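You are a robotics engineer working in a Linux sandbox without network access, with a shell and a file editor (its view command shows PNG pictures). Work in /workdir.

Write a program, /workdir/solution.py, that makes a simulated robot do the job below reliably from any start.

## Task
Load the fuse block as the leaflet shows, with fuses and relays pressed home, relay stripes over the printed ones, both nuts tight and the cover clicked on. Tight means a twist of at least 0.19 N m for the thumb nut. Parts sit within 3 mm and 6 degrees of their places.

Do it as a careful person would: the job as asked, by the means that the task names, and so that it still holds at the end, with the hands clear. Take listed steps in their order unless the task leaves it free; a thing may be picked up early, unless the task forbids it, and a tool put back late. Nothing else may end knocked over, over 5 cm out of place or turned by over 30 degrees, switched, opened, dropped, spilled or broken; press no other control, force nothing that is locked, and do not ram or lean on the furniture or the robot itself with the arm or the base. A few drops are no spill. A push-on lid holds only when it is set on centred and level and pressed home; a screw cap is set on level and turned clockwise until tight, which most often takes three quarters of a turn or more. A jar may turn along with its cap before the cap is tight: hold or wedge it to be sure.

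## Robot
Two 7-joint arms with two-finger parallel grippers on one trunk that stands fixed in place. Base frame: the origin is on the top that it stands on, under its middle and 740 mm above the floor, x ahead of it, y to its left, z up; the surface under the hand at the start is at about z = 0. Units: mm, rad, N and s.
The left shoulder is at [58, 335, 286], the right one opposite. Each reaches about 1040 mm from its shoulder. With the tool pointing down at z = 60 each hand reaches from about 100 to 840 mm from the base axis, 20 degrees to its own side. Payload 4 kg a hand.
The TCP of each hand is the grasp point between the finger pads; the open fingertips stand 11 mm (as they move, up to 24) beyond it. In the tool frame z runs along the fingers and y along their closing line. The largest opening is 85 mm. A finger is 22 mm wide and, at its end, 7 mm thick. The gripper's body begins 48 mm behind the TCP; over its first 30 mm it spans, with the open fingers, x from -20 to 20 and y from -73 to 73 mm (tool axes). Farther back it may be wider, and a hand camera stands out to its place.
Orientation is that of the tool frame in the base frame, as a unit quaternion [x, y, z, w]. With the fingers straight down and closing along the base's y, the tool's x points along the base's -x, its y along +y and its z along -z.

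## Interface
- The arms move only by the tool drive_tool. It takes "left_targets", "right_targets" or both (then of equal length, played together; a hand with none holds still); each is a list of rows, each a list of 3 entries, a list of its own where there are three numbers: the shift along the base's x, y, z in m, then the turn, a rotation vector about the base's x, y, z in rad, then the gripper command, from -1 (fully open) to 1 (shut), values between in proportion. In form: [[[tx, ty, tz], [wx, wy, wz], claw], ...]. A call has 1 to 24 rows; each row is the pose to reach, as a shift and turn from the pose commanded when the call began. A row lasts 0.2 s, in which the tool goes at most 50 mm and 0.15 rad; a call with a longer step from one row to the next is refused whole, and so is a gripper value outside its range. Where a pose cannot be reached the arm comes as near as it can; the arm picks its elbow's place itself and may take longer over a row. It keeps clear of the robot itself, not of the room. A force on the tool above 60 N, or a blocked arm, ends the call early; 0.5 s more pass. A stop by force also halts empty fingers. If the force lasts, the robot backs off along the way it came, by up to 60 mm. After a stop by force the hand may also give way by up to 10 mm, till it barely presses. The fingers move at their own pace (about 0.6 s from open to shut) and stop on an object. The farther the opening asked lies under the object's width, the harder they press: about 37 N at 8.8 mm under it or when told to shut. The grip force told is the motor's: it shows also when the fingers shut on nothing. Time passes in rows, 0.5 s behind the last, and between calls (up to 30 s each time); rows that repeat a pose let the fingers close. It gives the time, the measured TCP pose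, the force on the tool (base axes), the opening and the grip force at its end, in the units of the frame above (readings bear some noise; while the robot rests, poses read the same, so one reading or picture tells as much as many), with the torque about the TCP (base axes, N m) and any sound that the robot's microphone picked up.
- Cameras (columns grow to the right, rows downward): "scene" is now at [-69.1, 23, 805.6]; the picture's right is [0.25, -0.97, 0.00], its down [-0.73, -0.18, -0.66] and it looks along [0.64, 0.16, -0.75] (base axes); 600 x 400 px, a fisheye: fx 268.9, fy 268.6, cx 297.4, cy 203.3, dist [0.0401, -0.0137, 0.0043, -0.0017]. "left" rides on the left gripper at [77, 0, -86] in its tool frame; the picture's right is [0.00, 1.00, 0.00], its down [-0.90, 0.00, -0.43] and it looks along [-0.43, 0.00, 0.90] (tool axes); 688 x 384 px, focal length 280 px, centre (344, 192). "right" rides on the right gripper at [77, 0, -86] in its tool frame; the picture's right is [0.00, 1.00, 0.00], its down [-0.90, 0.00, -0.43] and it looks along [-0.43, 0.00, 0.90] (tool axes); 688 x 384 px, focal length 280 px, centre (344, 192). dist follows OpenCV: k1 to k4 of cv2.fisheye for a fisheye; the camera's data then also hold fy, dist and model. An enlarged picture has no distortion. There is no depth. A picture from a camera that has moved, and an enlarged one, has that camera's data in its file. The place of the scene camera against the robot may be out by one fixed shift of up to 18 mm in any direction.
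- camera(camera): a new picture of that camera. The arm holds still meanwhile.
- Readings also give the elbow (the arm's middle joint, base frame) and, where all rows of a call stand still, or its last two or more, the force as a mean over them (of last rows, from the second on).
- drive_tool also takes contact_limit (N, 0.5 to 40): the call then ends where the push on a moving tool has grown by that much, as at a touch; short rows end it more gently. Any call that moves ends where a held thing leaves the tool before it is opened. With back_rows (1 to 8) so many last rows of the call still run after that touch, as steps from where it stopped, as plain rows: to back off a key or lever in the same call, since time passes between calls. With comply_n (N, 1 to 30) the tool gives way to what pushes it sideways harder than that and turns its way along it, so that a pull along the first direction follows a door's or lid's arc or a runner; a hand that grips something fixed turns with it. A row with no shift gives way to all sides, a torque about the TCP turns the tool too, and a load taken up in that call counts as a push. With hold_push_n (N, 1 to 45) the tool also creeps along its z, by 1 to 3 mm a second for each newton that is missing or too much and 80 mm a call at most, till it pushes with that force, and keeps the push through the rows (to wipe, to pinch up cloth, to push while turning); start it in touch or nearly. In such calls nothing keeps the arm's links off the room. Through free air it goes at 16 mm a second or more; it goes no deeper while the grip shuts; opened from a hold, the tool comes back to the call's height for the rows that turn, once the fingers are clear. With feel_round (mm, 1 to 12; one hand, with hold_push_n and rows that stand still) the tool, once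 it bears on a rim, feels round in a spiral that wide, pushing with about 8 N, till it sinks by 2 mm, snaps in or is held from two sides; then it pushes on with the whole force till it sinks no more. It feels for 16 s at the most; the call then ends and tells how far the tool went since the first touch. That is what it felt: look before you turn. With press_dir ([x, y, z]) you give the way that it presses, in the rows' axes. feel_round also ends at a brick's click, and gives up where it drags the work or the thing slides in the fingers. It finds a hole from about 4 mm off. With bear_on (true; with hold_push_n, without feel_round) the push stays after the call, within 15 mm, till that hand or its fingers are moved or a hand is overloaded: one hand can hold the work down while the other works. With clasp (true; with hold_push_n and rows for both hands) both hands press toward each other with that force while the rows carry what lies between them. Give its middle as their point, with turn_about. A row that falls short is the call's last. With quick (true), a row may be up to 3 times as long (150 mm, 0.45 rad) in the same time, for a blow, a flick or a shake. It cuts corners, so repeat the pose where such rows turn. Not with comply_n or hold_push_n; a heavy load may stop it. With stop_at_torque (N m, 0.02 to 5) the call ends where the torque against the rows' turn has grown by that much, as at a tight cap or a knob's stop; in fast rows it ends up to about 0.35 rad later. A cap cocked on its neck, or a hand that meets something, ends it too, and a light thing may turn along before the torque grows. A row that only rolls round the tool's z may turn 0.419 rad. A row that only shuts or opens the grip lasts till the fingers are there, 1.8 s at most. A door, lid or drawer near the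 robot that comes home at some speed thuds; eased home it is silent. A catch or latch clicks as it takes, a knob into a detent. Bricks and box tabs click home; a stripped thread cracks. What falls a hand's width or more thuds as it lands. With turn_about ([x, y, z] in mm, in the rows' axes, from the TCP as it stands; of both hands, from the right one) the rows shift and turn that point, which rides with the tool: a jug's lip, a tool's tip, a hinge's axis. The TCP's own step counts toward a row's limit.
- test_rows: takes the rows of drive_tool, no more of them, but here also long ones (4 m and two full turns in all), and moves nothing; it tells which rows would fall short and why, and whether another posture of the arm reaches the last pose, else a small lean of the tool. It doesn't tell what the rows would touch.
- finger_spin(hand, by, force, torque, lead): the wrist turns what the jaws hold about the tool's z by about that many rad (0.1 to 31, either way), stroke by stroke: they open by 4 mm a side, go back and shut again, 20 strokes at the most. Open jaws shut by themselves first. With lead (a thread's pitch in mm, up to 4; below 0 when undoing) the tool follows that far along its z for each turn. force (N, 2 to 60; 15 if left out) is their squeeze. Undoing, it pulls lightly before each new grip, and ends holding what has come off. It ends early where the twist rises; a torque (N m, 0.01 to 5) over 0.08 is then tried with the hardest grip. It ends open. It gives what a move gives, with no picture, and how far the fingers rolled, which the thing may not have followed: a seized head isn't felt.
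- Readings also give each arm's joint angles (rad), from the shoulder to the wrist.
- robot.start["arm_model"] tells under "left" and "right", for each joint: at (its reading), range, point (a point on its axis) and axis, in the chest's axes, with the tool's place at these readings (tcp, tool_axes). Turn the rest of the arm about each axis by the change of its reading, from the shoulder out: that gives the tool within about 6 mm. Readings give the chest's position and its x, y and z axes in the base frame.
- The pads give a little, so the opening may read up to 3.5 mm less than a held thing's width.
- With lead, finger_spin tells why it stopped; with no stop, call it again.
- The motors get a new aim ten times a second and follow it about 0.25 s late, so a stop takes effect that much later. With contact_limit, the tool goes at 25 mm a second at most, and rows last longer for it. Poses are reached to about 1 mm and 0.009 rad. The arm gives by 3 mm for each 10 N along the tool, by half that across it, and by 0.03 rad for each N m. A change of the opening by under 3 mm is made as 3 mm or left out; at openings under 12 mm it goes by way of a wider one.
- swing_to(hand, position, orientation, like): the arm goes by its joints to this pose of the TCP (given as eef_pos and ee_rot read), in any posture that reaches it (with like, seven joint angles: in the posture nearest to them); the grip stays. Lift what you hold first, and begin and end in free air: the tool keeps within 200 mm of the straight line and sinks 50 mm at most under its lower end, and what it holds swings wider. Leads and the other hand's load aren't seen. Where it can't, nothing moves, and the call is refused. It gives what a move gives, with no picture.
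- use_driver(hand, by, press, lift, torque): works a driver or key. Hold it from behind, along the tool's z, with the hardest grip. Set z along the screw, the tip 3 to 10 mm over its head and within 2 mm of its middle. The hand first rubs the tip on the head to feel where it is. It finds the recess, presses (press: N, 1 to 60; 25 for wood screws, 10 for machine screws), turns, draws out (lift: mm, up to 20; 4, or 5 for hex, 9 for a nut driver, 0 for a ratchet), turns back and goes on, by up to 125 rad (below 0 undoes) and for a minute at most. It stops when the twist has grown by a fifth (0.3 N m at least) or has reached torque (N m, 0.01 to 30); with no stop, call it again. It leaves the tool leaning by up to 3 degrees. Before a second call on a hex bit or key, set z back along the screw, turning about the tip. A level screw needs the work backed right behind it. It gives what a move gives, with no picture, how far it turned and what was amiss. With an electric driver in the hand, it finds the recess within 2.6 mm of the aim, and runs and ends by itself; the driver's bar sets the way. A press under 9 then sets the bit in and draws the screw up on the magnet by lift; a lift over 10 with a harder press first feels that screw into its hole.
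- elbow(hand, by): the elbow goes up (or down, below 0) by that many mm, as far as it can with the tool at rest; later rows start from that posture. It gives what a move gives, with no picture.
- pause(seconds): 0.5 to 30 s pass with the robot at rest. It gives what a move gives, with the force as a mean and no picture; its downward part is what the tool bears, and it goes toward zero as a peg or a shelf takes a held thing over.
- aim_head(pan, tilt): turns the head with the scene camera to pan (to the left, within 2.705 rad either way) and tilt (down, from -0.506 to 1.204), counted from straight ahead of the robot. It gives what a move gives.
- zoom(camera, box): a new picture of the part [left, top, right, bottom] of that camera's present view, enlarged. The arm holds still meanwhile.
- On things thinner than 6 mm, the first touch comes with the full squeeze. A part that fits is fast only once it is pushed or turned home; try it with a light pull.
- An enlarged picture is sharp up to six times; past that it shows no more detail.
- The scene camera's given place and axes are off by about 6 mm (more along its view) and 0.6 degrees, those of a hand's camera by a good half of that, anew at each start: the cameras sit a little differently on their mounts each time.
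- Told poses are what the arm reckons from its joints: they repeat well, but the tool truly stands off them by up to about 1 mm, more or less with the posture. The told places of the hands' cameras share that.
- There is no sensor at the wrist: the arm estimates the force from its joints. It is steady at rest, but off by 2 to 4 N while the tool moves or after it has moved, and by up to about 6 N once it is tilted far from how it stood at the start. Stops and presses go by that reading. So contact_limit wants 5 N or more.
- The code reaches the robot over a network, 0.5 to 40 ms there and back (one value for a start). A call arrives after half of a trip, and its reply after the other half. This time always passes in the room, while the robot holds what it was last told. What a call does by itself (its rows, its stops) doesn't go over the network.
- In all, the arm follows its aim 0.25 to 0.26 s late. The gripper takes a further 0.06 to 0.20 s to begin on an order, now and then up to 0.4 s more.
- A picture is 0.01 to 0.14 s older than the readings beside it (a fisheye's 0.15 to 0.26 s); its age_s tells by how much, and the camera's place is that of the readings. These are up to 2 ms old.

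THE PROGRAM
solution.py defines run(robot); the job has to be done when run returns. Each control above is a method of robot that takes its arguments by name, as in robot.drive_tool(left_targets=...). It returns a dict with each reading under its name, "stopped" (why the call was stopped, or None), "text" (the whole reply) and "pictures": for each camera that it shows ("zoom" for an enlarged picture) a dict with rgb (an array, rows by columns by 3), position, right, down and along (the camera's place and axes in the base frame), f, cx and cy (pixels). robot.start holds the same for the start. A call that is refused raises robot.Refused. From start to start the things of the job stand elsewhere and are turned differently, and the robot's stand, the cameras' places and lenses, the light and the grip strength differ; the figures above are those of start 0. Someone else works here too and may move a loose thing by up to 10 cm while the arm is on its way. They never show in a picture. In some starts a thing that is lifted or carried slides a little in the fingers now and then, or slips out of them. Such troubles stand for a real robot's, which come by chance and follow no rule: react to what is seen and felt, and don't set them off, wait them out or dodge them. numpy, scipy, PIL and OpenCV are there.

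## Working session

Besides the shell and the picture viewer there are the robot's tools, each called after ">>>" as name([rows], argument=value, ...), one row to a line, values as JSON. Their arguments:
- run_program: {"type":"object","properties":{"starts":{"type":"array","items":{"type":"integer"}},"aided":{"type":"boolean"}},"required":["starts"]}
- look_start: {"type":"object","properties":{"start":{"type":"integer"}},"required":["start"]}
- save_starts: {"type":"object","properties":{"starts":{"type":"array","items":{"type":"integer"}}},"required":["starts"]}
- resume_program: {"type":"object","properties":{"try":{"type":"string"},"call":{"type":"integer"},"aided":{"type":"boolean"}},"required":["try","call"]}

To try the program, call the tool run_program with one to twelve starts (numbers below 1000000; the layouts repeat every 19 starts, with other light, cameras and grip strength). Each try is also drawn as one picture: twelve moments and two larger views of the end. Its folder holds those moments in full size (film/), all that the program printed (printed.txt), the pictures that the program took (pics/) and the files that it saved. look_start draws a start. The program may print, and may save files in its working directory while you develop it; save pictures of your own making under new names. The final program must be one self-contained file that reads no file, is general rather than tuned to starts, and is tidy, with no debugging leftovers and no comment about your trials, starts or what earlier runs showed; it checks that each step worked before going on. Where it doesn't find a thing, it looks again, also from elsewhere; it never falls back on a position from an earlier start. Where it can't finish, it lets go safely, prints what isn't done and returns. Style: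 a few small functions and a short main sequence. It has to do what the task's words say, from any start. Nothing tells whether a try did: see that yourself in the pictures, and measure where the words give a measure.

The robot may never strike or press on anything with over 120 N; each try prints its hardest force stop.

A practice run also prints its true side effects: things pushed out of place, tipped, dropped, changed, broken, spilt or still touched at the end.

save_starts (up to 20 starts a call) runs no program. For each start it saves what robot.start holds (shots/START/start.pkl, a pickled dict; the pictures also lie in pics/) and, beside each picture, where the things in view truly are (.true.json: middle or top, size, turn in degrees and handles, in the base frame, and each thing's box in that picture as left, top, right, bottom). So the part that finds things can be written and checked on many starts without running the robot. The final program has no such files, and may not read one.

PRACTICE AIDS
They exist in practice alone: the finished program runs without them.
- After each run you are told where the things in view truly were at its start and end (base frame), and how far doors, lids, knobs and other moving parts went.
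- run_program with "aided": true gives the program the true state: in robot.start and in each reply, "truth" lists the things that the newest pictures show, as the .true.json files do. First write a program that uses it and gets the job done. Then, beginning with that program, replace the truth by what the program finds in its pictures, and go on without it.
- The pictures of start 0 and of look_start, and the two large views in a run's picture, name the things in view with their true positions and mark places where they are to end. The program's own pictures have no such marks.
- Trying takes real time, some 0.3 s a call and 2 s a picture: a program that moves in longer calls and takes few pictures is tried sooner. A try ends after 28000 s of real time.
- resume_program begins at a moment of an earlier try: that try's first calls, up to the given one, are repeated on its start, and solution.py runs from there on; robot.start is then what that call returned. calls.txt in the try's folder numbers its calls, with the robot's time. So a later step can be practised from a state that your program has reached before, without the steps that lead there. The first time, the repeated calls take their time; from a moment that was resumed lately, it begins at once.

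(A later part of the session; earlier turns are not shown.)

View /workdir/pics/all0.png

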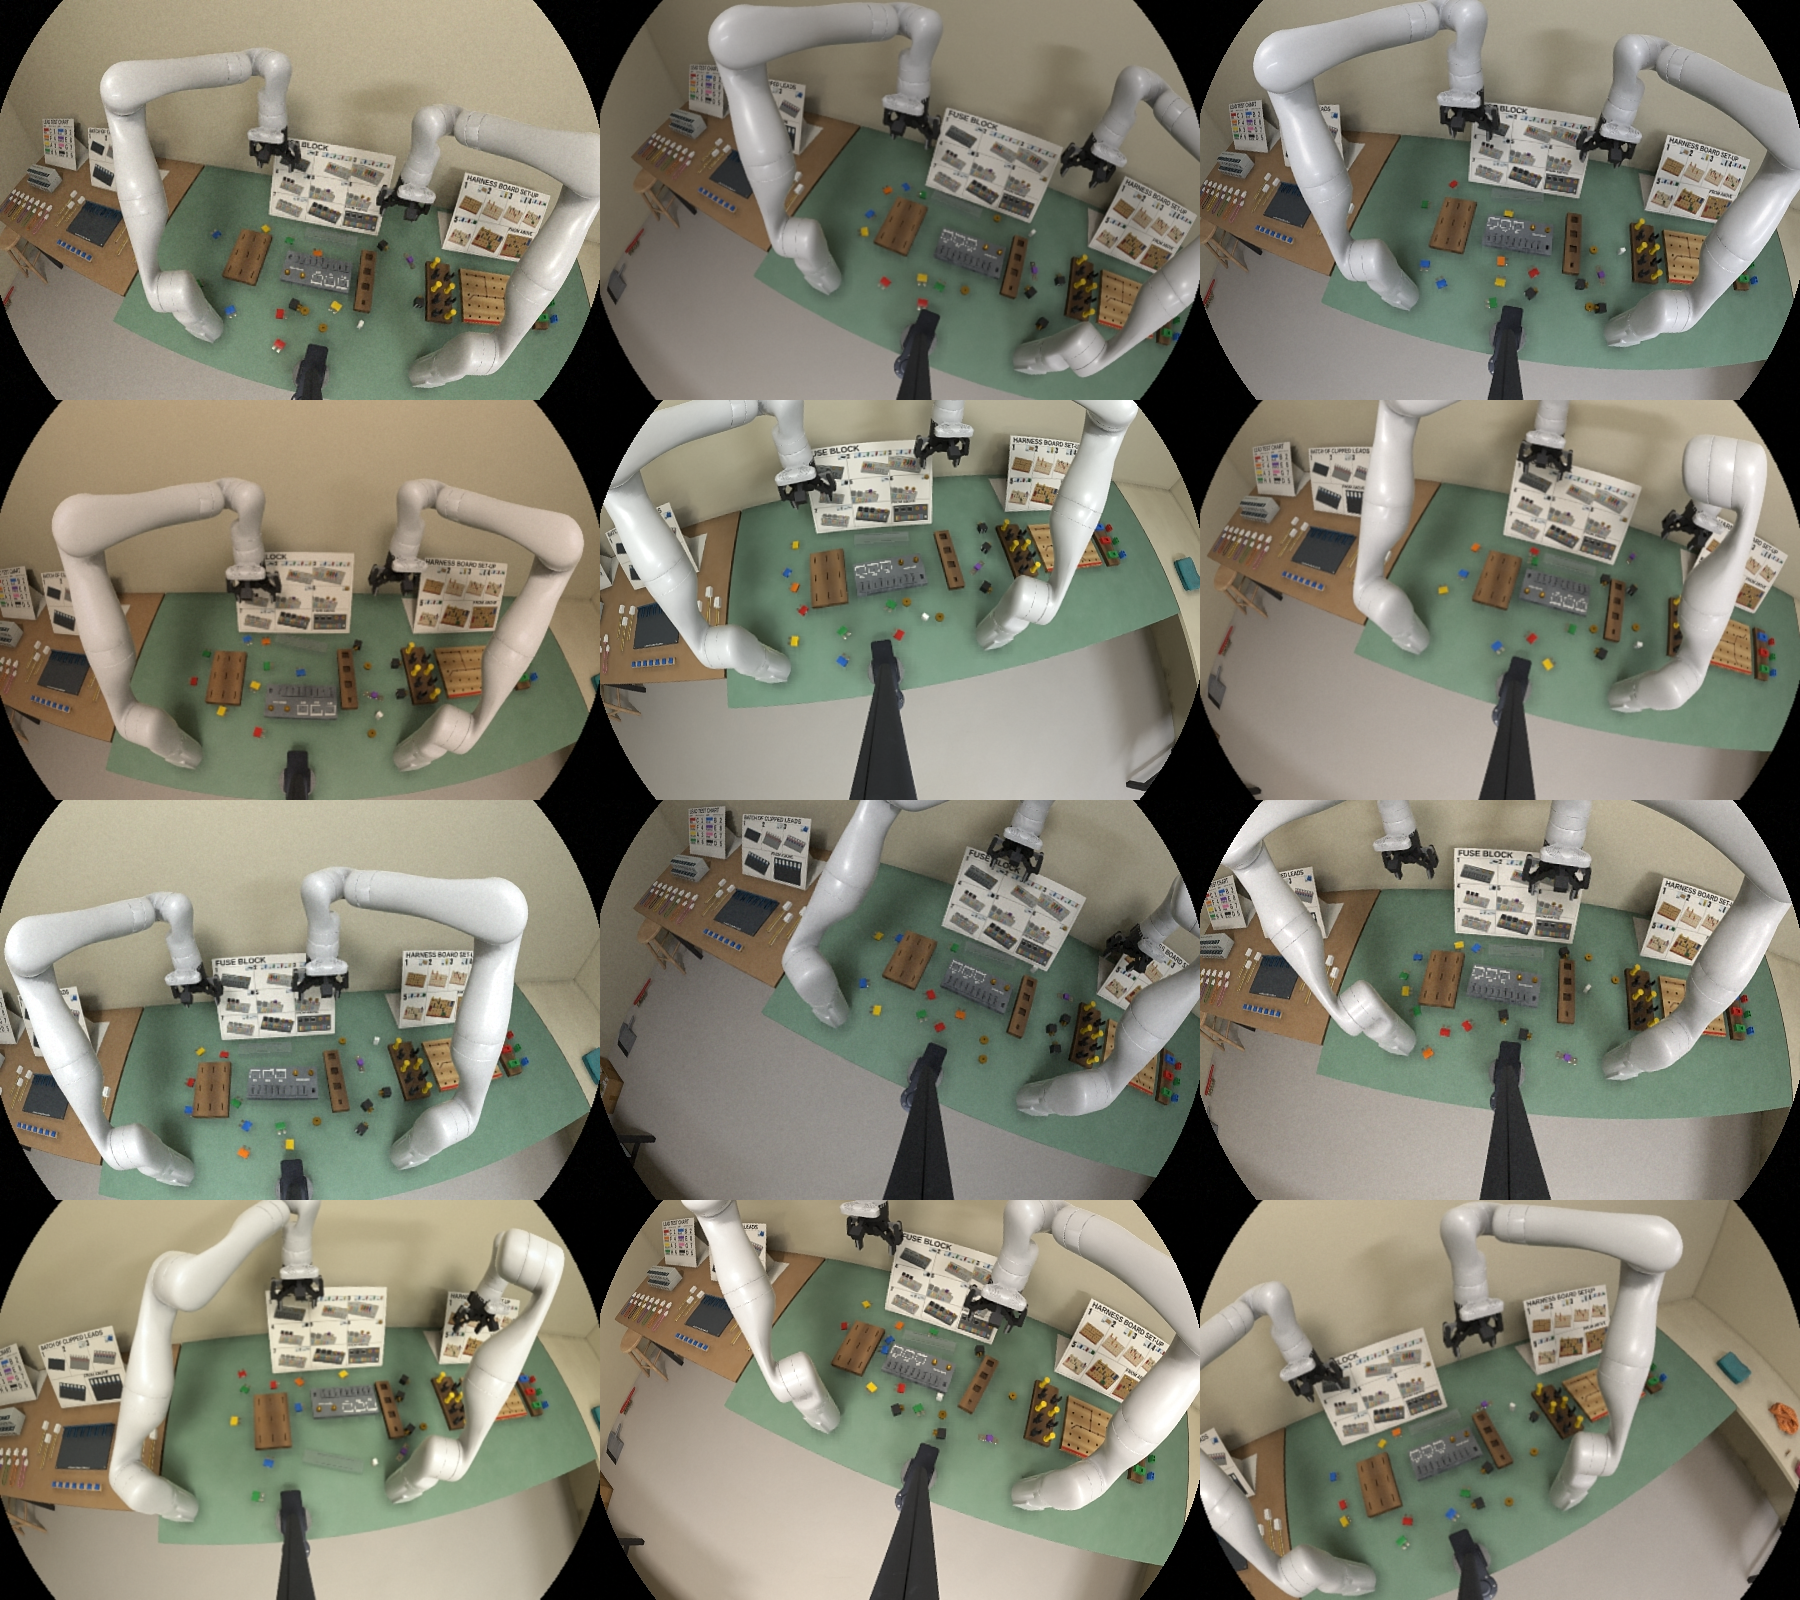

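```bash
cd /workdir; ls runs/004_start0/pics; head -c 1800 runs/004_start0/printed.txt; python3 - <<'E'
from PIL import Image
W=Image.new('RGB',(1800,1200))
for j,k in enumerate([3,4,5,6,7,8]):
    im=Image.open(f'/workdir/runs/004_start0/pics/{k:03d}_zoom.png')
    W.paste(im,((j%3)*600,(j//3)*600))
W.save('/workdir/pics/leaf.png')
E
```

```text
000_left.json
000_left.png
000_right.json
000_right.png
000_scene.json
000_scene.png
002_zoom.json
002_zoom.png
003_zoom.json
003_zoom.png
004_zoom.json
004_zoom.png
005_zoom.json
005_zoom.png
006_zoom.json
006_zoom.png
007_zoom.json
007_zoom.png
008_zoom.json
008_zoom.png
009_zoom.json
009_zoom.png
010_zoom.json
010_zoom.png
time_s: 2.1
left_eef_pos: [444.3, 427.0, 340.5]
left_ee_rot: [-0.002, 1.0, -0.003, 0.001]
left_ft_force: [-0.4, -1.0, -0.4]
left_moment: [0.2, 0.03, 0.01]
left_opening: 85.1
left_finger_force: 0.1
left_joint angles: [-1.089, 0.476, -1.307, 1.492, 0.452, 1.518, 2.929]
left_elbow: [138.1, 500.9, 662.1]
right_eef_pos: [435.0, -348.7, 344.4]
right_ee_rot: [0.0, 1.0, 0.001, 0.001]
right_ft_force: [-0.2, 0.5, -0.3]
right_moment: [-0.13, -0.17, -0.16]
right_opening: 85.1
right_finger_force: 0.0
right_joint angles: [-0.576, 0.204, -0.646, 1.553, 0.122, 1.424, 3.063]
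right_elbow: [125.0, -380.0, 699.0]
left joints allow a turn about the tool's z of: [0.698, -6.283]
right joints allow a turn about the tool's z of: [6.283, 0.0]
chest position: [0.1, -0.1, 285.9]
chest axes: [[1.0, 0.0, 0.0], [0.0, 1.0, 0.0], [0.0, 0.0, 1.0]]
head pan, tilt: [0.248, 0.852]
dict_keys(['stopped', 'text', 'time_s', 'left_eef_pos', 'left_ee_rot', 'left_ft_force', 'left_moment', 'left_opening', 'left_finger_force', 'left_joint angles', 'left_elbow', 'right_eef_pos', 'right_ee_rot', 'right_ft_force', 'right_moment', 'right_opening', 'right_finger_force', 'right_joint angles', 'right_elbow', "left joints allow a turn about the tool's z of", "right joints allow a turn about the tool's z of", 'chest position', 'chest axes', 'head pan, tilt', 'truth', 'pictures'])
dict_keys([])
[{'name': 'fuse block', 'centre': [329.0, 52.0, 23.0], 'size': [224.0, 112.0, 45.0], 'yaw': 91.0, 'tilt': 0, 'foot_top_z': [0.0, 45.0]}, {'name': 'main fuse link', 'centre': [446.0, -267.0, 8.0], 'size': [68.0, 18.0, 15.0], 'yaw': 30.0, 'tilt': 0, 'foot_top_z': [0.0, 15.0]}, {'name': 'fuse puller', 'centre': [177.0, -112.0, 19.0], 'size': [12.0, 18.0, 38.0], 'yaw': 72.0, 'tilt': 0, 'foot_top_z': [0.0, 38.0]}, {'name': 'yellow fuse', '
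```

View /workdir/pics/leaf.png

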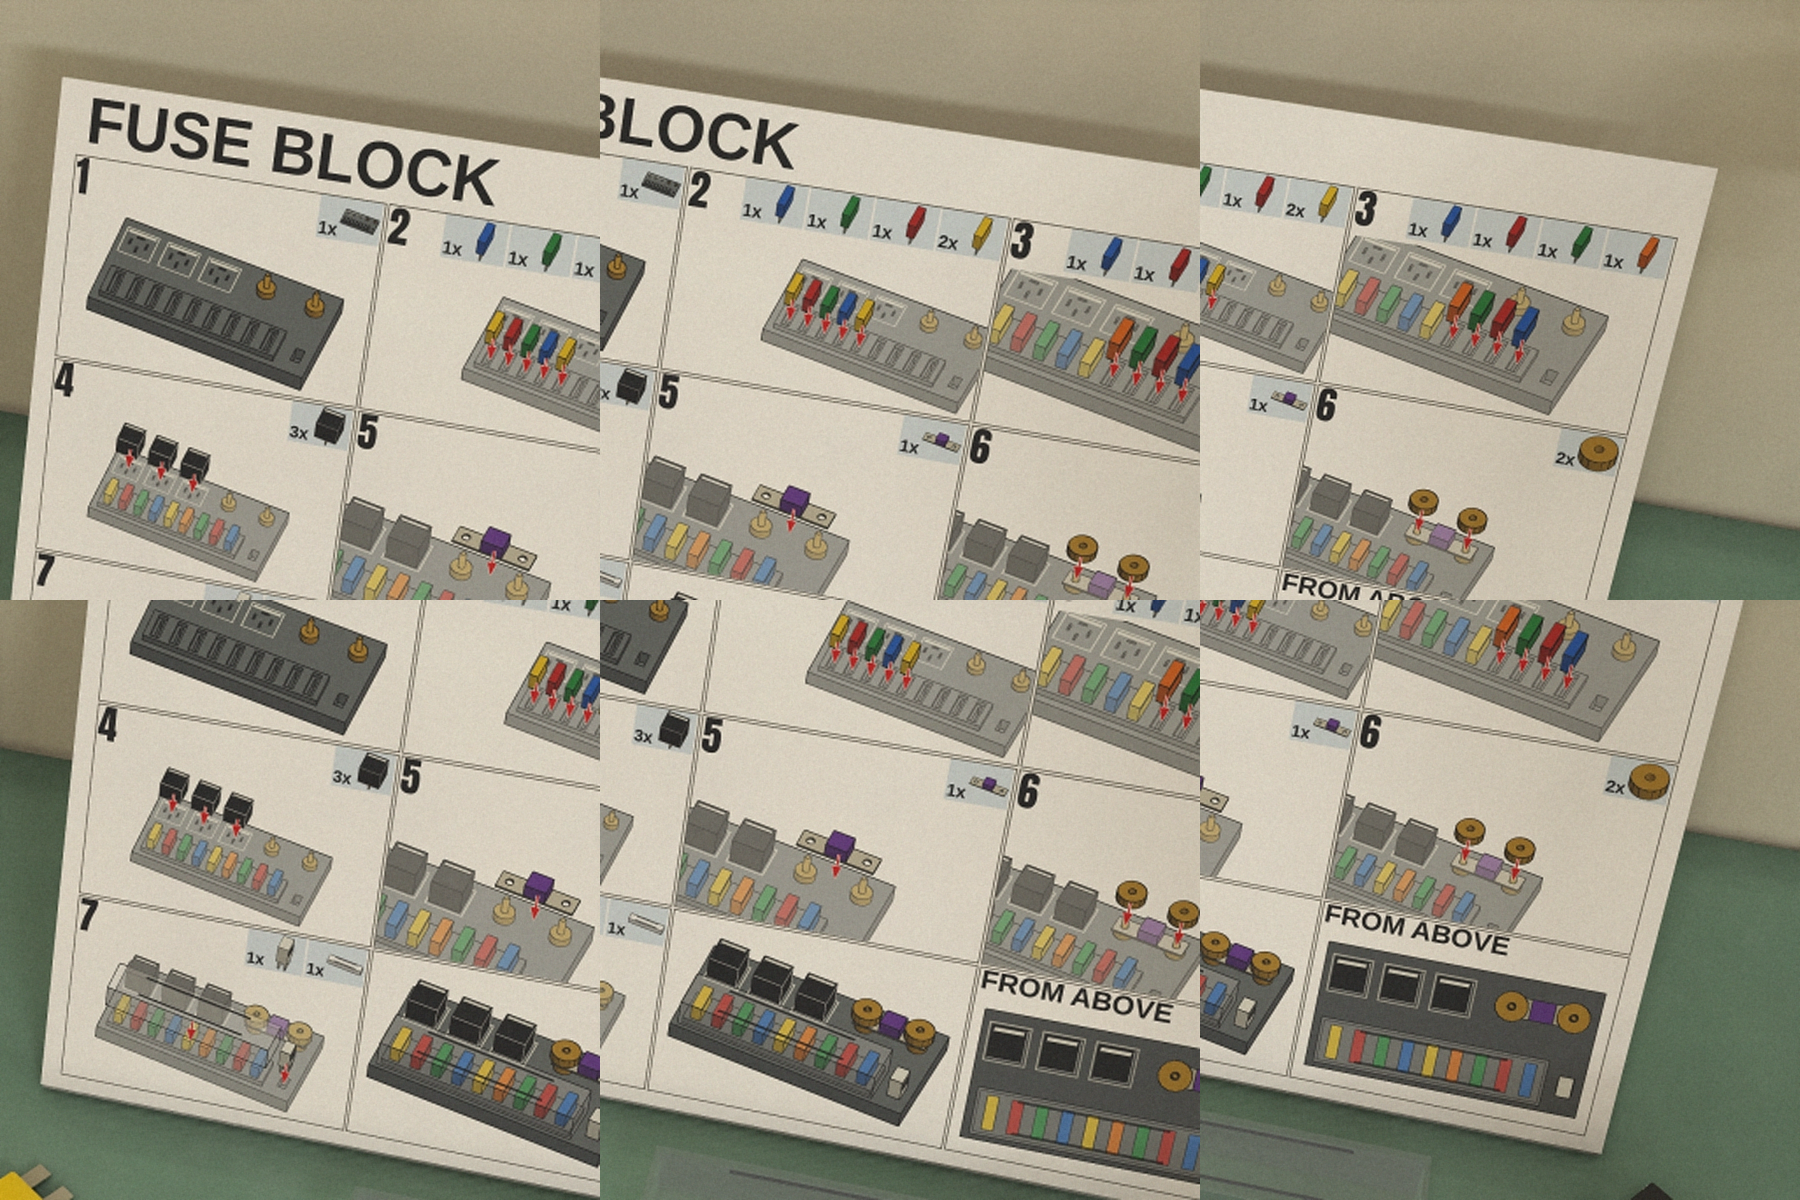

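```bash
cd /workdir; python3 - <<'E'
import json
from collections import Counter
for i in range(19):
    T={}
    for c in ['scene','right','left']:
        for t in json.load(open(f'shots/{i}/pics/000_{c}.true.json'))['things']:
            T[(t['name'],tuple(t['centre']))]=t
    print(i, dict(Counter(k[0] for k in T)))
    print('    ',' | '.join(f"{t['name'][:6]} {int(t['centre'][0])},{int(t['centre'][1])} y{int(t['yaw'])} t{t['tilt']}" for t in T.values()))
E
cat > solution.py <<'E'
import numpy as np
def run(robot):
    s=robot.start
    def rows(d,n): return [[[d[0]*(i+1)/n,d[1]*(i+1)/n,d[2]*(i+1)/n],[0,0,0],-1] for i in range(n)]
    dl=(np.array([400,430,330])-s['left_eef_pos'])/1000
    dr=(np.array([400,-400,330])-s['right_eef_pos'])/1000
    r=robot.drive_tool(left_targets=rows(dl,10), right_targets=rows(dr,10))
    robot.aim_head(pan=0,tilt=0.95)
    robot.camera(camera="scene")
    robot.zoom(camera="scene", box=[220,85,380,220])
    robot.zoom(camera="scene", box=[150,130,450,370])
E
```

```text
0 {'fuse block': 1, 'main fuse link': 1, 'fuse puller': 1, 'yellow fuse': 2, 'red fuse': 2, 'green fuse': 2, 'blue fuse': 2, 'orange fuse': 1, 'relay': 3, 'thumb nut': 1}
     fuse b 329,52 y91 t0 | main f 446,-267 y30 t0 | fuse p 177,-112 y72 t0 | yellow 222,-29 y156 t89 | red fu 65,109 y162 t89 | green  186,418 y-39 t89 | blue f 389,447 y63 t89 | yellow 463,266 y-34 t89 | orange 407,65 y13 t89 | green  438,171 y-6 t89 | red fu 163,125 y-83 t89 | blue f 126,280 y42 t89 | relay 289,-298 y-2 t90 | relay 480,-164 y-128 t90 | relay 199,91 y-101 t90 | thumb  149,-5 y159 t0
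1 {'fuse block': 1, 'main fuse link': 1, 'fuse puller': 1, 'yellow fuse': 2, 'red fuse': 2, 'green fuse': 2, 'blue fuse': 2, 'orange fuse': 1, 'relay': 3, 'thumb nut': 1}
     fuse b 323,-55 y-88 t0 | main f 346,-286 y-161 t0 | fuse p 474,-247 y60 t0 | yellow 254,303 y122 t89 | red fu 122,162 y165 t89 | green  185,1 y-8 t89 | blue f 495,240 y-37 t89 | yellow 179,59 y-162 t89 | orange 450,305 y56 t89 | green  480,178 y104 t89 | red fu 106,29 y-168 t89 | blue f 326,307 y-112 t89 | relay 265,-280 y58 t90 | relay 171,-345 y159 t90 | relay 342,-383 y22 t90 | thumb  491,-111 y77 t0
2 {'fuse block': 1, 'main fuse link': 1, 'fuse puller': 1, 'yellow fuse': 2, 'red fuse': 2, 'green fuse': 2, 'blue fuse': 2, 'orange fuse': 1, 'relay': 3, 'thumb nut': 1}
     fuse b 330,20 y-90 t0 | main f 237,-264 y-160 t0 | fuse p 324,-331 y20 t0 | yellow 169,50 y-1 t89 | red fu 498,287 y-118 t89 | green  392,364 y-81 t89 | blue f 167,296 y-172 t89 | yellow 416,66 y-1 t89 | orange 232,54 y-83 t89 | green  94,65 y109 t89 | red fu 216,-43 y39 t89 | blue f 126,229 y36 t89 | relay 145,-48 y-42 t90 | relay 193,-200 y-87 t90 | relay 123,-258 y-82 t106 | thumb  126,-230 y1 t0
3 {'fuse block': 1, 'main fuse link': 1, 'fuse puller': 1, 'yellow fuse': 2, 'red fuse': 2, 'green fuse': 2, 'blue fuse': 2, 'orange fuse': 1, 'relay': 3, 'thumb nut': 1}
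     fuse b 250,-9 y88 t0 | main f 270,-248 y69 t0 | fuse p 193,-250 y-54 t0 | yellow 207,237 y-105 t89 | red fu 147,115 y-101 t89 | green  429,335 y-9 t89 | blue f 365,-6 y11 t89 | yellow 300,145 y159 t89 | orange 491,122 y9 t89 | green  383,104 y-84 t89 | red fu 308,366 y92 t89 | blue f 488,190 y-155 t89 | relay 383,-346 y-96 t90 | relay 268,-344 y-85 t90 | relay 461,-211 y159 t90 | thumb  140,-224 y99 t0
4 {'fuse block': 1, 'main fuse link': 1, 'yellow fuse': 2, 'red fuse': 2, 'green fuse': 2, 'blue fuse': 2, 'orange fuse': 1, 'relay': 3, 'thumb nut': 2}
     fuse b 306,-58 y-88 t0 | main f 292,-354 y-54 t0 | yellow 136,271 y78 t89 | red fu 235,237 y47 t89 | green  139,108 y-146 t89 | blue f 58,118 y-43 t89 | yellow 488,264 y87 t89 | orange 320,265 y63 t89 | green  201,-42 y140 t89 | red fu 110,-50 y51 t89 | blue f 383,293 y54 t89 | relay 362,-410 y-56 t90 | relay 450,-419 y10 t90 | relay 209,-360 y-135 t90 | thumb  204,-95 y4 t0 | thumb  139,-185 y22 t0
5 {'fuse block': 1, 'main fuse link': 1, 'fuse puller': 1, 'yellow fuse': 2, 'red fuse': 2, 'green fuse': 2, 'blue fuse': 2, 'orange fuse': 1, 'relay': 3, 'thumb nut': 1}
     fuse b 337,-53 y90 t0 | main f 579,-315 y-27 t0 | fuse p 228,-353 y0 t0 | yellow 246,308 y29 t89 | red fu 168,-9 y62 t89 | green  230,-124 y84 t89 | blue f 314,263 y173 t89 | yellow 104,-84 y-42 t89 | orange 432,251 y-105 t89 | green  439,47 y92 t89 | red fu 473,54 y165 t89 | blue f 108,76 y-125 t89 | relay 432,-320 y-32 t90 | relay 173,-230 y76 t90 | relay 432,-213 y-177 t90 | thumb  293,-345 y-1 t0
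6 {'fuse block': 1, 'main fuse link': 1, 'fuse puller': 1, 'yellow fuse': 2, 'red fuse': 2, 'green fuse': 2, 'blue fuse': 2, 'orange fuse': 1, 'relay': 3, 'thumb nut': 1}
     fuse b 339,10 y-94 t0 | main f 392,-259 y5 t0 | fuse p 465,-334 y-19 t0 | yellow 138,8 y84 t89 | red fu 360,330 y77 t89 | green  190,25 y-171 t89 | blue f 251,318 y172 t89 | yellow 489,309 y45 t89 | orange 123,134 y-30 t89 | green  285,159 y-37 t89 | red fu 474,212 y-11 t89 | blue f 206,133 y60 t89 | relay 226,-247 y-152 t90 | relay 160,-216 y-48 t90 | relay 265,-313 y88 t90 | thumb  487,-214 y116 t0
7 {'fuse block': 1, 'main fuse link': 1, 'fuse puller': 1, 'yellow fuse': 2, 'red fuse': 2, 'green fuse': 2, 'blue fuse': 2, 'orange fuse': 1, 'relay': 3, 'thumb nut': 1}
     fuse b 333,-46 y-91 t0 | main f 444,-365 y98 t0 | fuse p 483,-215 y-6 t0 | yellow 119,218 y106 t89 | red fu 157,20 y49 t89 | green  163,78 y-138 t89 | blue f 188,290 y-57 t89 | yellow 372,340 y83 t89 | orange 223,-28 y9 t89 | green  442,80 y88 t89 | red fu 236,86 y133 t89 | blue f 396,270 y85 t89 | relay 348,-374 y175 t90 | relay 244,-361 y21 t90 | relay 293,-333 y-161 t90 | thumb  171,-125 y-160 t0
8 {'fuse block': 1, 'main fuse link': 1, 'fuse puller': 1, 'yellow fuse': 2, 'red fuse': 2, 'green fuse': 2, 'blue fuse': 2, 'orange fuse': 1, 'relay': 3, 'thumb nut': 1}
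     fuse b 277,38 y-94 t0 | main f 68,-171 y74 t0 | fuse p 295,-228 y51 t0 | yellow 411,210 y-159 t89 | red fu 109,198 y-2 t89 | green  157,308 y116 t89 | blue f 408,145 y-125 t89 | yellow 224,352 y-81 t89 | orange 36,242 y41 t89 | green  284,377 y-17 t89 | red fu 136,130 y-47 t89 | blue f 361,349 y3 t89 | relay 170,28 y-161 t90 | relay 122,-41 y-95 t90 | relay 423,-154 y-153 t90 | thumb  347,-335 y36 t0
9 {'fuse block': 1, 'main fuse link': 1, 'fuse puller': 1, 'yellow fuse': 2, 'red fuse': 2, 'green fuse': 2, 'blue fuse': 2, 'orange fuse': 1, 'relay': 3, 'thumb nut': 1}
     fuse b 378,-208 y89 t0 | main f 175,-374 y136 t0 | fuse p 147,-262 y99 t0 | yellow 341,164 y-95 t89 | red fu 541,147 y17 t89 | green  470,131 y-29 t89 | blue f 192,59 y-19 t89 | yellow 492,-231 y-151 t89 | orange 481,-68 y-57 t89 | green  83,98 y-104 t89 | red fu 474,24 y-91 t89 | blue f 374,-56 y-82 t89 | relay 445,-459 y-131 t90 | relay 244,-411 y131 t90 | relay 375,-414 y149 t90 | thumb  253,-472 y74 t0
10 {'fuse block': 1, 'main fuse link': 1, 'fuse puller': 1, 'yellow fuse': 2, 'red fuse': 2, 'green fuse': 2, 'blue fuse': 2, 'orange fuse': 1, 'relay': 3, 'thumb nut': 1}
     fuse b 330,120 y-90 t0 | main f 185,-166 y-82 t0 | fuse p 250,24 y180 t0 | yellow 202,240 y156 t89 | red fu 239,154 y102 t89 | green  192,69 y-133 t89 | blue f 403,261 y60 t89 | yellow 529,403 y-35 t89 | orange 473,253 y81 t89 | green  488,124 y172 t89 | red fu 402,432 y-61 t89 | blue f 354,261 y100 t89 | relay 141,-14 y104 t90 | relay 166,130 y-46 t90 | relay 471,-55 y119 t90 | thumb  202,-4 y-58 t0
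11 {'fuse block': 1, 'main fuse link': 1, 'fuse puller': 1, 'yellow fuse': 2, 'red fuse': 2, 'green fuse': 2, 'blue fuse': 2, 'orange fuse': 1, 'relay': 3, 'thumb nut': 1}
     fuse b 346,-49 y-90 t0 | main f 476,-248 y-87 t0 | fuse p 413,-330 y-65 t0 | yellow 250,332 y-73 t89 | red fu 307,327 y-81 t89 | green  200,-65 y-33 t89 | blue f 147,0 y-150 t89 | yellow 480,150 y41 t89 | orange 493,84 y-179 t89 | green  123,169 y-157 t89 | red fu 185,132 y-25 t89 | blue f 418,346 y-96 t89 | relay 146,-81 y91 t90 | relay 349,-386 y-74 t90 | relay 239,-151 y112 t90 | thumb  114,-168 y-37 t0
12 {'fuse block': 1, 'main fuse link': 1, 'yellow fuse': 2, 'red fuse': 2, 'green fuse': 2, 'blue fuse': 2, 'orange fuse': 1, 'relay': 3, 'thumb nut': 2}
     fuse b 320,46 y-86 t0 | main f 506,-254 y-17 t0 | yellow 472,194 y-64 t89 | red fu 79,133 y69 t89 | green  343,302 y-90 t6 | blue f 481,262 y8 t89 | yellow 172,205 y-46 t89 | orange 195,69 y101 t89 | green  419,136 y14 t89 | red fu 398,349 y27 t89 | blue f 329,392 y-143 t89 | relay 169,-127 y165 t90 | relay 227,-230 y105 t90 | relay 318,-265 y-68 t90 | thumb  126,-206 y-134 t0 | thumb  220,-31 y81 t0
13 {'fuse block': 1, 'main fuse link': 1, 'fuse puller': 1, 'yellow fuse': 2, 'red fuse': 2, 'green fuse': 2, 'blue fuse': 2, 'orange fuse': 1, 'relay': 3, 'thumb nut': 1}
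     fuse b 291,-4 y-88 t0 | main f 169,-335 y-7 t0 | fuse p 334,-244 y-162 t0 | yellow 494,82 y-79 t89 | red fu 217,390 y-19 t89 | green  160,23 y153 t89 | blue f 271,319 y68 t89 | yellow 354,313 y171 t89 | orange 152,342 y136 t89 | green  50,118 y-121 t89 | red fu 178,184 y143 t89 | blue f 487,243 y-109 t89 | relay 160,-166 y179 t90 | relay 487,-216 y-28 t90 | relay 200,-173 y141 t90 | thumb  268,-257 y-155 t0
14 {'fuse block': 1, 'main fuse link': 1, 'yellow fuse': 2, 'red fuse': 2, 'green fuse': 2, 'blue fuse': 2, 'orange fuse': 1, 'relay': 3, 'thumb nut': 2}
     fuse b 338,3 y-91 t0 | main f 506,-257 y135 t0 | yellow 468,143 y63 t89 | red fu 73,178 y-41 t89 | green  455,206 y-176 t89 | blue f 292,161 y-17 t89 | yellow 365,404 y125 t89 | orange 178,93 y-103 t89 | green  486,285 y-32 t89 | red fu 402,155 y92 t89 | blue f 502,210 y8 t89 | relay 172,-158 y142 t90 | relay 225,1 y173 t90 | relay 379,-227 y25 t96 | thumb  244,-235 y121 t0 | thumb  368,-251 y152 t0
15 {'fuse block': 1, 'main fuse link': 1, 'yellow fuse': 2, 'red fuse': 2, 'green fuse': 2, 'blue fuse': 2, 'orange fuse': 1, 'relay': 3, 'thumb nut': 2}
     fuse b 198,11 y-90 t0 | main f 528,-149 y9 t0 | yellow 127,195 y53 t89 | red fu 310,46 y-165 t89 | green  361,363 y121 t89 | blue f 430,390 y82 t89 | yellow 336,102 y-179 t89 | orange 463,186 y-61 t89 | green  336,-15 y56 t89 | red fu 167,273 y-41 t89 | blue f 81,81 y63 t89 | relay 416,-93 y147 t90 | relay 219,-210 y1 t90 | relay 417,-304 y117 t90 | thumb  289,-223 y29 t0 | thumb  322,-88 y-24 t0
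16 {'fuse block': 1, 'main fuse link': 1, 'fuse puller': 1, 'yellow fuse': 2, 'red fuse': 2, 'green fuse': 2, 'blue fuse': 2, 'orange fuse': 1, 'relay': 3, 'thumb nut': 1}
     fuse b 345,6 y-92 t0 | main f 395,-290 y-137 t0 | fuse p 148,-186 y-16 t0 | yellow 486,166 y105 t89 | red fu 136,175 y175 t89 | green  428,377 y105 t89 | blue f 475,262 y26 t89 | yellow 197,149 y76 t89 | orange 254,328 y161 t89 | green  155,323 y35 t89 | red fu 168,-30 y139 t89 | blue f 328,349 y88 t89 | relay 129,-86 y-178 t90 | relay 179,84 y-102 t90 | relay 484,-167 y127 t90 | thumb  168,-92 y29 t0
17 {'fuse block': 1, 'main fuse link': 1, 'yellow fuse': 2, 'red fuse': 2, 'green fuse': 2, 'blue fuse': 2, 'orange fuse': 1, 'relay': 3, 'thumb nut': 2}
     fuse b 323,141 y-91 t0 | main f 273,-163 y82 t0 | yellow 374,441 y-158 t89 | red fu 220,64 y59 t89 | green  568,301 y-46 t89 | blue f 243,453 y-161 t89 | yellow 191,341 y-92 t89 | orange 467,283 y-76 t89 | green  130,67 y135 t89 | red fu 140,247 y99 t89 | blue f 558,244 y-84 t89 | relay 294,-28 y-175 t90 | relay 214,194 y156 t90 | relay 407,-156 y162 t90 | thumb  100,144 y130 t0 | thumb  367,-209 y-65 t0
18 {'fuse block': 1, 'main fuse link': 1, 'yellow fuse': 2, 'red fuse': 2, 'green fuse': 2, 'blue fuse': 2, 'orange fuse': 1, 'relay': 3, 'thumb nut': 2}
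     fuse b 295,-49 y-92 t0 | main f 146,-378 y-161 t0 | yellow 290,310 y-169 t89 | red fu 94,105 y177 t89 | green  412,282 y-89 t89 | blue f 17,201 y-121 t89 | yellow 406,108 y89 t89 | orange 154,175 y102 t89 | green  131,-24 y83 t89 | red fu 478,230 y-76 t89 | blue f 439,172 y-168 t89 | relay 195,65 y-62 t90 | relay 136,-211 y166 t90 | relay 192,-277 y139 t90 | thumb  117,-108 y23 t0 | thumb  260,-368 y152 t0
```

>>> run_program(starts=[1,2,3,4,5,6])

```text
start 1: the program ran to its end; ended at 4 s after 5 calls; force stops 0; side effects: none; picture: runs/005_start1/film.png
truly, at the start (base frame, mm): fuse block middle [323.0, -55.0, 23.0], turned -88.0 degrees; main fuse link middle [346.0, -286.0, 8.0], turned -161.0 degrees; fuse puller middle [474.0, -247.0, 19.0], turned 60.0 degrees; yellow fuse middle [254.0, 303.0, 5.0], turned 122.0 degrees; red fuse middle [122.0, 162.0, 5.0], turned 165.0 degrees; green fuse middle [185.0, 1.0, 5.0], turned -8.0 degrees; blue fuse middle [495.0, 240.0, 5.0], turned -37.0 degrees; yellow fuse middle [179.0, 59.0, 5.0], turned -162.0 degrees; orange fuse middle [450.0, 305.0, 5.0], turned 56.0 degrees; green fuse middle [480.0, 178.0, 5.0], turned 104.0 degrees; red fuse middle [106.0, 29.0, 5.0], turned -168.0 degrees; blue fuse middle [326.0, 307.0, 5.0], turned -112.0 degrees; relay middle [265.0, -280.0, 14.0], turned 58.0 degrees; relay middle [171.0, -345.0, 14.0], turned 159.0 degrees; relay middle [342.0, -383.0, 14.0], turned 22.0 degrees; thumb nut middle [491.0, -111.0, 7.0], turned 77.0 degrees
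truly, at the end (base frame, mm): fuse block middle [323.0, -55.0, 23.0], turned -88.0 degrees; main fuse link middle [346.0, -286.0, 8.0], turned -161.0 degrees; fuse puller middle [474.0, -247.0, 19.0], turned 60.0 degrees; yellow fuse middle [254.0, 303.0, 5.0], turned 122.0 degrees; red fuse middle [122.0, 162.0, 5.0], turned 165.0 degrees; green fuse middle [185.0, 1.0, 5.0], turned -8.0 degrees; blue fuse middle [495.0, 240.0, 5.0], turned -37.0 degrees; yellow fuse middle [179.0, 59.0, 5.0], turned -162.0 degrees; orange fuse middle [450.0, 305.0, 5.0], turned 56.0 degrees; green fuse middle [480.0, 178.0, 5.0], turned 104.0 degrees; red fuse middle [106.0, 29.0, 5.0], turned -168.0 degrees; blue fuse middle [326.0, 307.0, 5.0], turned -112.0 degrees; relay middle [265.0, -280.0, 14.0], turned 58.0 degrees; relay middle [171.0, -345.0, 14.0], turned 159.0 degrees; relay middle [342.0, -383.0, 14.0], turned 22.0 degrees; thumb nut middle [491.0, -111.0, 7.0], turned 77.0 degrees

start 2: the program ran to its end; ended at 4 s after 5 calls; force stops 0; side effects: none; picture: runs/005_start2/film.png
truly, at the start (base frame, mm): fuse block middle [330.0, 20.0, 23.0], turned -90.0 degrees; main fuse link middle [237.0, -264.0, 8.0], turned -160.0 degrees; fuse puller middle [324.0, -331.0, 19.0], turned 20.0 degrees; yellow fuse middle [169.0, 50.0, 5.0], turned -1.0 degrees; red fuse middle [498.0, 287.0, 5.0], turned -118.0 degrees; green fuse middle [392.0, 364.0, 5.0], turned -81.0 degrees; blue fuse middle [167.0, 296.0, 5.0], turned -172.0 degrees; yellow fuse middle [416.0, 66.0, 5.0], turned -1.0 degrees; orange fuse middle [232.0, 54.0, 5.0], turned -83.0 degrees; green fuse middle [94.0, 65.0, 5.0], turned 109.0 degrees; red fuse middle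 [216.0, -43.0, 5.0], turned 39.0 degrees; blue fuse middle [126.0, 229.0, 5.0], turned 36.0 degrees; relay middle [145.0, -48.0, 14.0], turned -42.0 degrees; relay middle [193.0, -200.0, 14.0], turned -87.0 degrees; relay middle [123.0, -258.0, 19.0], turned -82.0 degrees; thumb nut middle [126.0, -230.0, 7.0], turned 1.0 degrees
truly, at the end (base frame, mm): fuse block middle [330.0, 20.0, 23.0], turned -90.0 degrees; main fuse link middle [237.0, -264.0, 8.0], turned -160.0 degrees; fuse puller middle [324.0, -331.0, 19.0], turned 20.0 degrees; yellow fuse middle [169.0, 50.0, 5.0], turned -1.0 degrees; red fuse middle [498.0, 287.0, 5.0], turned -118.0 degrees; green fuse middle [392.0, 364.0, 5.0], turned -81.0 degrees; blue fuse middle [167.0, 296.0, 5.0], turned -172.0 degrees; yellow fuse middle [416.0, 66.0, 5.0], turned -1.0 degrees; orange fuse middle [232.0, 54.0, 5.0], turned -83.0 degrees; green fuse middle [94.0, 65.0, 5.0], turned 109.0 degrees; red fuse middle [216.0, -43.0, 5.0], turned 39.0 degrees; blue fuse middle [126.0, 229.0, 5.0], turned 36.0 degrees; relay middle [145.0, -48.0, 14.0], turned -42.0 degrees; relay middle [193.0, -200.0, 14.0], turned -87.0 degrees; relay middle [123.0, -258.0, 19.0], turned -82.0 degrees; thumb nut middle [126.0, -230.0, 7.0], turned 1.0 degrees

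start 3: the program ran to its end; ended at 4 s after 5 calls; force stops 0; side effects: none; picture: runs/005_start3/film.png
truly, at the start (base frame, mm): fuse block middle [250.0, -9.0, 23.0], turned 88.0 degrees; main fuse link middle [270.0, -248.0, 8.0], turned 69.0 degrees; fuse puller middle [193.0, -250.0, 19.0], turned -54.0 degrees; yellow fuse middle [207.0, 237.0, 5.0], turned -105.0 degrees; red fuse middle [147.0, 115.0, 5.0], turned -101.0 degrees; green fuse middle [429.0, 335.0, 5.0], turned -9.0 degrees; blue fuse middle [365.0, -6.0, 5.0], turned 11.0 degrees; yellow fuse middle [300.0, 145.0, 5.0], turned 159.0 degrees; orange fuse middle [491.0, 122.0, 5.0], turned 9.0 degrees; green fuse middle [383.0, 104.0, 5.0], turned -84.0 degrees; red fuse middle [308.0, 366.0, 5.0], turned 92.0 degrees; blue fuse middle [488.0, 190.0, 5.0], turned -155.0 degrees; relay middle [383.0, -346.0, 14.0], turned -96.0 degrees; relay middle [268.0, -344.0, 14.0], turned -85.0 degrees; relay middle [461.0, -211.0, 14.0], turned 159.0 degrees; thumb nut middle [140.0, -224.0, 7.0], turned 99.0 degrees
truly, at the end (base frame, mm): fuse block middle [250.0, -9.0, 23.0], turned 88.0 degrees; main fuse link middle [270.0, -248.0, 8.0], turned 69.0 degrees; fuse puller middle [193.0, -250.0, 19.0], turned -54.0 degrees; yellow fuse middle [207.0, 237.0, 5.0], turned -105.0 degrees; red fuse middle [147.0, 115.0, 5.0], turned -101.0 degrees; green fuse middle [429.0, 335.0, 5.0], turned -9.0 degrees; blue fuse middle [365.0, -6.0, 5.0], turned 11.0 degrees; yellow fuse middle [300.0, 145.0, 5.0], turned 159.0 degrees; orange fuse middle [491.0, 122.0, 5.0], turned 9.0 degrees; green fuse middle [383.0, 104.0, 5.0], turned -84.0 degrees; red fuse middle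 [308.0, 366.0, 5.0], turned 92.0 degrees; blue fuse middle [488.0, 190.0, 5.0], turned -155.0 degrees; relay middle [383.0, -346.0, 14.0], turned -96.0 degrees; relay middle [268.0, -344.0, 14.0], turned -85.0 degrees; relay middle [461.0, -211.0, 14.0], turned 159.0 degrees; thumb nut middle [140.0, -224.0, 7.0], turned 99.0 degrees

start 4: the program ran to its end; ended at 4 s after 5 calls; force stops 0; side effects: none; picture: runs/005_start4/film.png
truly, at the start (base frame, mm): fuse block middle [306.0, -58.0, 23.0], turned -88.0 degrees; main fuse link middle [292.0, -354.0, 8.0], turned -54.0 degrees; yellow fuse middle [136.0, 271.0, 5.0], turned 78.0 degrees; red fuse middle [235.0, 237.0, 5.0], turned 47.0 degrees; green fuse middle [139.0, 108.0, 5.0], turned -146.0 degrees; blue fuse middle [58.0, 118.0, 5.0], turned -43.0 degrees; yellow fuse middle [488.0, 264.0, 5.0], turned 87.0 degrees; orange fuse middle [320.0, 265.0, 5.0], turned 63.0 degrees; green fuse middle [201.0, -42.0, 5.0], turned 140.0 degrees; red fuse middle [110.0, -50.0, 5.0], turned 51.0 degrees; blue fuse middle [383.0, 293.0, 5.0], turned 54.0 degrees; relay middle [362.0, -410.0, 14.0], turned -56.0 degrees; relay middle [450.0, -419.0, 14.0], turned 10.0 degrees; relay middle [209.0, -360.0, 14.0], turned -135.0 degrees; thumb nut middle [204.0, -95.0, 7.0], turned 4.0 degrees; thumb nut middle [139.0, -185.0, 7.0], turned 22.0 degrees
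truly, at the end (base frame, mm): fuse block middle [306.0, -58.0, 23.0], turned -88.0 degrees; main fuse link middle [292.0, -354.0, 8.0], turned -54.0 degrees; fuse puller middle [142.0, -139.0, 19.0], turned -48.0 degrees; yellow fuse middle [136.0, 271.0, 5.0], turned 78.0 degrees; red fuse middle [235.0, 237.0, 5.0], turned 47.0 degrees; green fuse middle [139.0, 108.0, 5.0], turned -146.0 degrees; blue fuse middle [58.0, 118.0, 5.0], turned -43.0 degrees; yellow fuse middle [488.0, 264.0, 5.0], turned 87.0 degrees; orange fuse middle [320.0, 265.0, 5.0], turned 63.0 degrees; green fuse middle [201.0, -42.0, 5.0], turned 140.0 degrees; red fuse middle [110.0, -50.0, 5.0], turned 51.0 degrees; blue fuse middle [383.0, 293.0, 5.0], turned 54.0 degrees; relay middle [362.0, -410.0, 14.0], turned -56.0 degrees; relay middle [450.0, -419.0, 14.0], turned 10.0 degrees; relay middle [209.0, -360.0, 14.0], turned -135.0 degrees; thumb nut middle [204.0, -95.0, 7.0], turned 4.0 degrees

start 5: the program ran to its end; ended at 4 s after 5 calls; force stops 0; side effects: none; picture: runs/005_start5/film.png
truly, at the start (base frame, mm): fuse block middle [337.0, -53.0, 23.0], turned 90.0 degrees; main fuse link middle [579.0, -315.0, 8.0], turned -27.0 degrees; fuse puller middle [228.0, -353.0, 19.0], turned 0.0 degrees; yellow fuse middle [246.0, 308.0, 5.0], turned 29.0 degrees; red fuse middle [168.0, -9.0, 5.0], turned 62.0 degrees; green fuse middle [230.0, -124.0, 5.0], turned 84.0 degrees; blue fuse middle [314.0, 263.0, 5.0], turned 173.0 degrees; yellow fuse middle [104.0, -84.0, 5.0], turned -42.0 degrees; orange fuse middle [432.0, 251.0, 5.0], turned -105.0 degrees; green fuse middle [439.0, 47.0, 5.0], turned 92.0 degrees; red fuse middle [473.0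, 54.0, 5.0], turned 165.0 degrees; blue fuse middle [108.0, 76.0, 5.0], turned -125.0 degrees; relay middle [432.0, -320.0, 14.0], turned -32.0 degrees; relay middle [173.0, -230.0, 14.0], turned 76.0 degrees; relay middle [432.0, -213.0, 14.0], turned -177.0 degrees; thumb nut middle [293.0, -345.0, 7.0], turned -1.0 degrees
truly, at the end (base frame, mm): fuse block middle [337.0, -53.0, 23.0], turned 90.0 degrees; main fuse link middle [579.0, -315.0, 8.0], turned -27.0 degrees; fuse puller middle [228.0, -353.0, 19.0], turned 0.0 degrees; yellow fuse middle [246.0, 308.0, 5.0], turned 29.0 degrees; red fuse middle [168.0, -9.0, 5.0], turned 62.0 degrees; green fuse middle [230.0, -124.0, 5.0], turned 84.0 degrees; blue fuse middle [314.0, 263.0, 5.0], turned 173.0 degrees; yellow fuse middle [104.0, -84.0, 5.0], turned -42.0 degrees; orange fuse middle [432.0, 251.0, 5.0], turned -105.0 degrees; green fuse middle [439.0, 47.0, 5.0], turned 92.0 degrees; red fuse middle [473.0, 54.0, 5.0], turned 165.0 degrees; blue fuse middle [108.0, 76.0, 5.0], turned -125.0 degrees; relay middle [432.0, -320.0, 14.0], turned -32.0 degrees; relay middle [173.0, -230.0, 14.0], turned 76.0 degrees; relay middle [432.0, -213.0, 14.0], turned -177.0 degrees; thumb nut middle [293.0, -345.0, 7.0], turned -1.0 degrees

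start 6: the program ran to its end; ended at 4 s after 5 calls; force stops 0; side effects: none; picture: runs/005_start6/film.png
truly, at the start (base frame, mm): fuse block middle [339.0, 10.0, 23.0], turned -94.0 degrees; main fuse link middle [392.0, -259.0, 8.0], turned 5.0 degrees; fuse puller middle [465.0, -334.0, 19.0], turned -19.0 degrees; yellow fuse middle [138.0, 8.0, 5.0], turned 84.0 degrees; red fuse middle [360.0, 330.0, 5.0], turned 77.0 degrees; green fuse middle [190.0, 25.0, 5.0], turned -171.0 degrees; blue fuse middle [251.0, 318.0, 5.0], turned 172.0 degrees; yellow fuse middle [489.0, 309.0, 5.0], turned 45.0 degrees; orange fuse middle [123.0, 134.0, 5.0], turned -30.0 degrees; green fuse middle [285.0, 159.0, 5.0], turned -37.0 degrees; red fuse middle [474.0, 212.0, 5.0], turned -11.0 degrees; blue fuse middle [206.0, 133.0, 5.0], turned 60.0 degrees; relay middle [226.0, -247.0, 14.0], turned -152.0 degrees; relay middle [160.0, -216.0, 14.0], turned -48.0 degrees; relay middle [265.0, -313.0, 14.0], turned 88.0 degrees; thumb nut middle [487.0, -214.0, 7.0], turned 116.0 degrees
truly, at the end (base frame, mm): fuse block middle [339.0, 10.0, 23.0], turned -94.0 degrees; main fuse link middle [392.0, -259.0, 8.0], turned 5.0 degrees; fuse puller middle [465.0, -334.0, 19.0], turned -19.0 degrees; yellow fuse middle [138.0, 8.0, 5.0], turned 84.0 degrees; red fuse middle [360.0, 330.0, 5.0], turned 77.0 degrees; green fuse middle [190.0, 25.0, 5.0], turned -171.0 degrees; blue fuse middle [251.0, 318.0, 5.0], turned 172.0 degrees; yellow fuse middle [489.0, 309.0, 5.0], turned 45.0 degrees; orange fuse middle [123.0, 134.0, 5.0], turned -30.0 degrees; green fuse middle [285.0, 159.0, 5.0], turned -37.0 degrees; red fuse middle [474.0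, 212.0, 5.0], turned -11.0 degrees; blue fuse middle [206.0, 133.0, 5.0], turned 60.0 degrees; relay middle [226.0, -247.0, 14.0], turned -152.0 degrees; relay middle [160.0, -216.0, 14.0], turned -48.0 degrees; relay middle [265.0, -313.0, 14.0], turned 88.0 degrees; thumb nut middle [487.0, -214.0, 7.0], turned 116.0 degrees
```

```bash
cd /workdir; python3 - <<'E'
from PIL import Image
for k in (4,5):
    W=Image.new('RGB',(1800,1200))
    for j,s in enumerate([1,2,3,4,5,6]):
        im=Image.open(f'/workdir/runs/005_start{s}/pics/{k:03d}_zoom.png')
        W.paste(im,((j%3)*600,(j//3)*600))
    W.save(f'/workdir/pics/z{k}.png')
E
```

```text
(no output)
```

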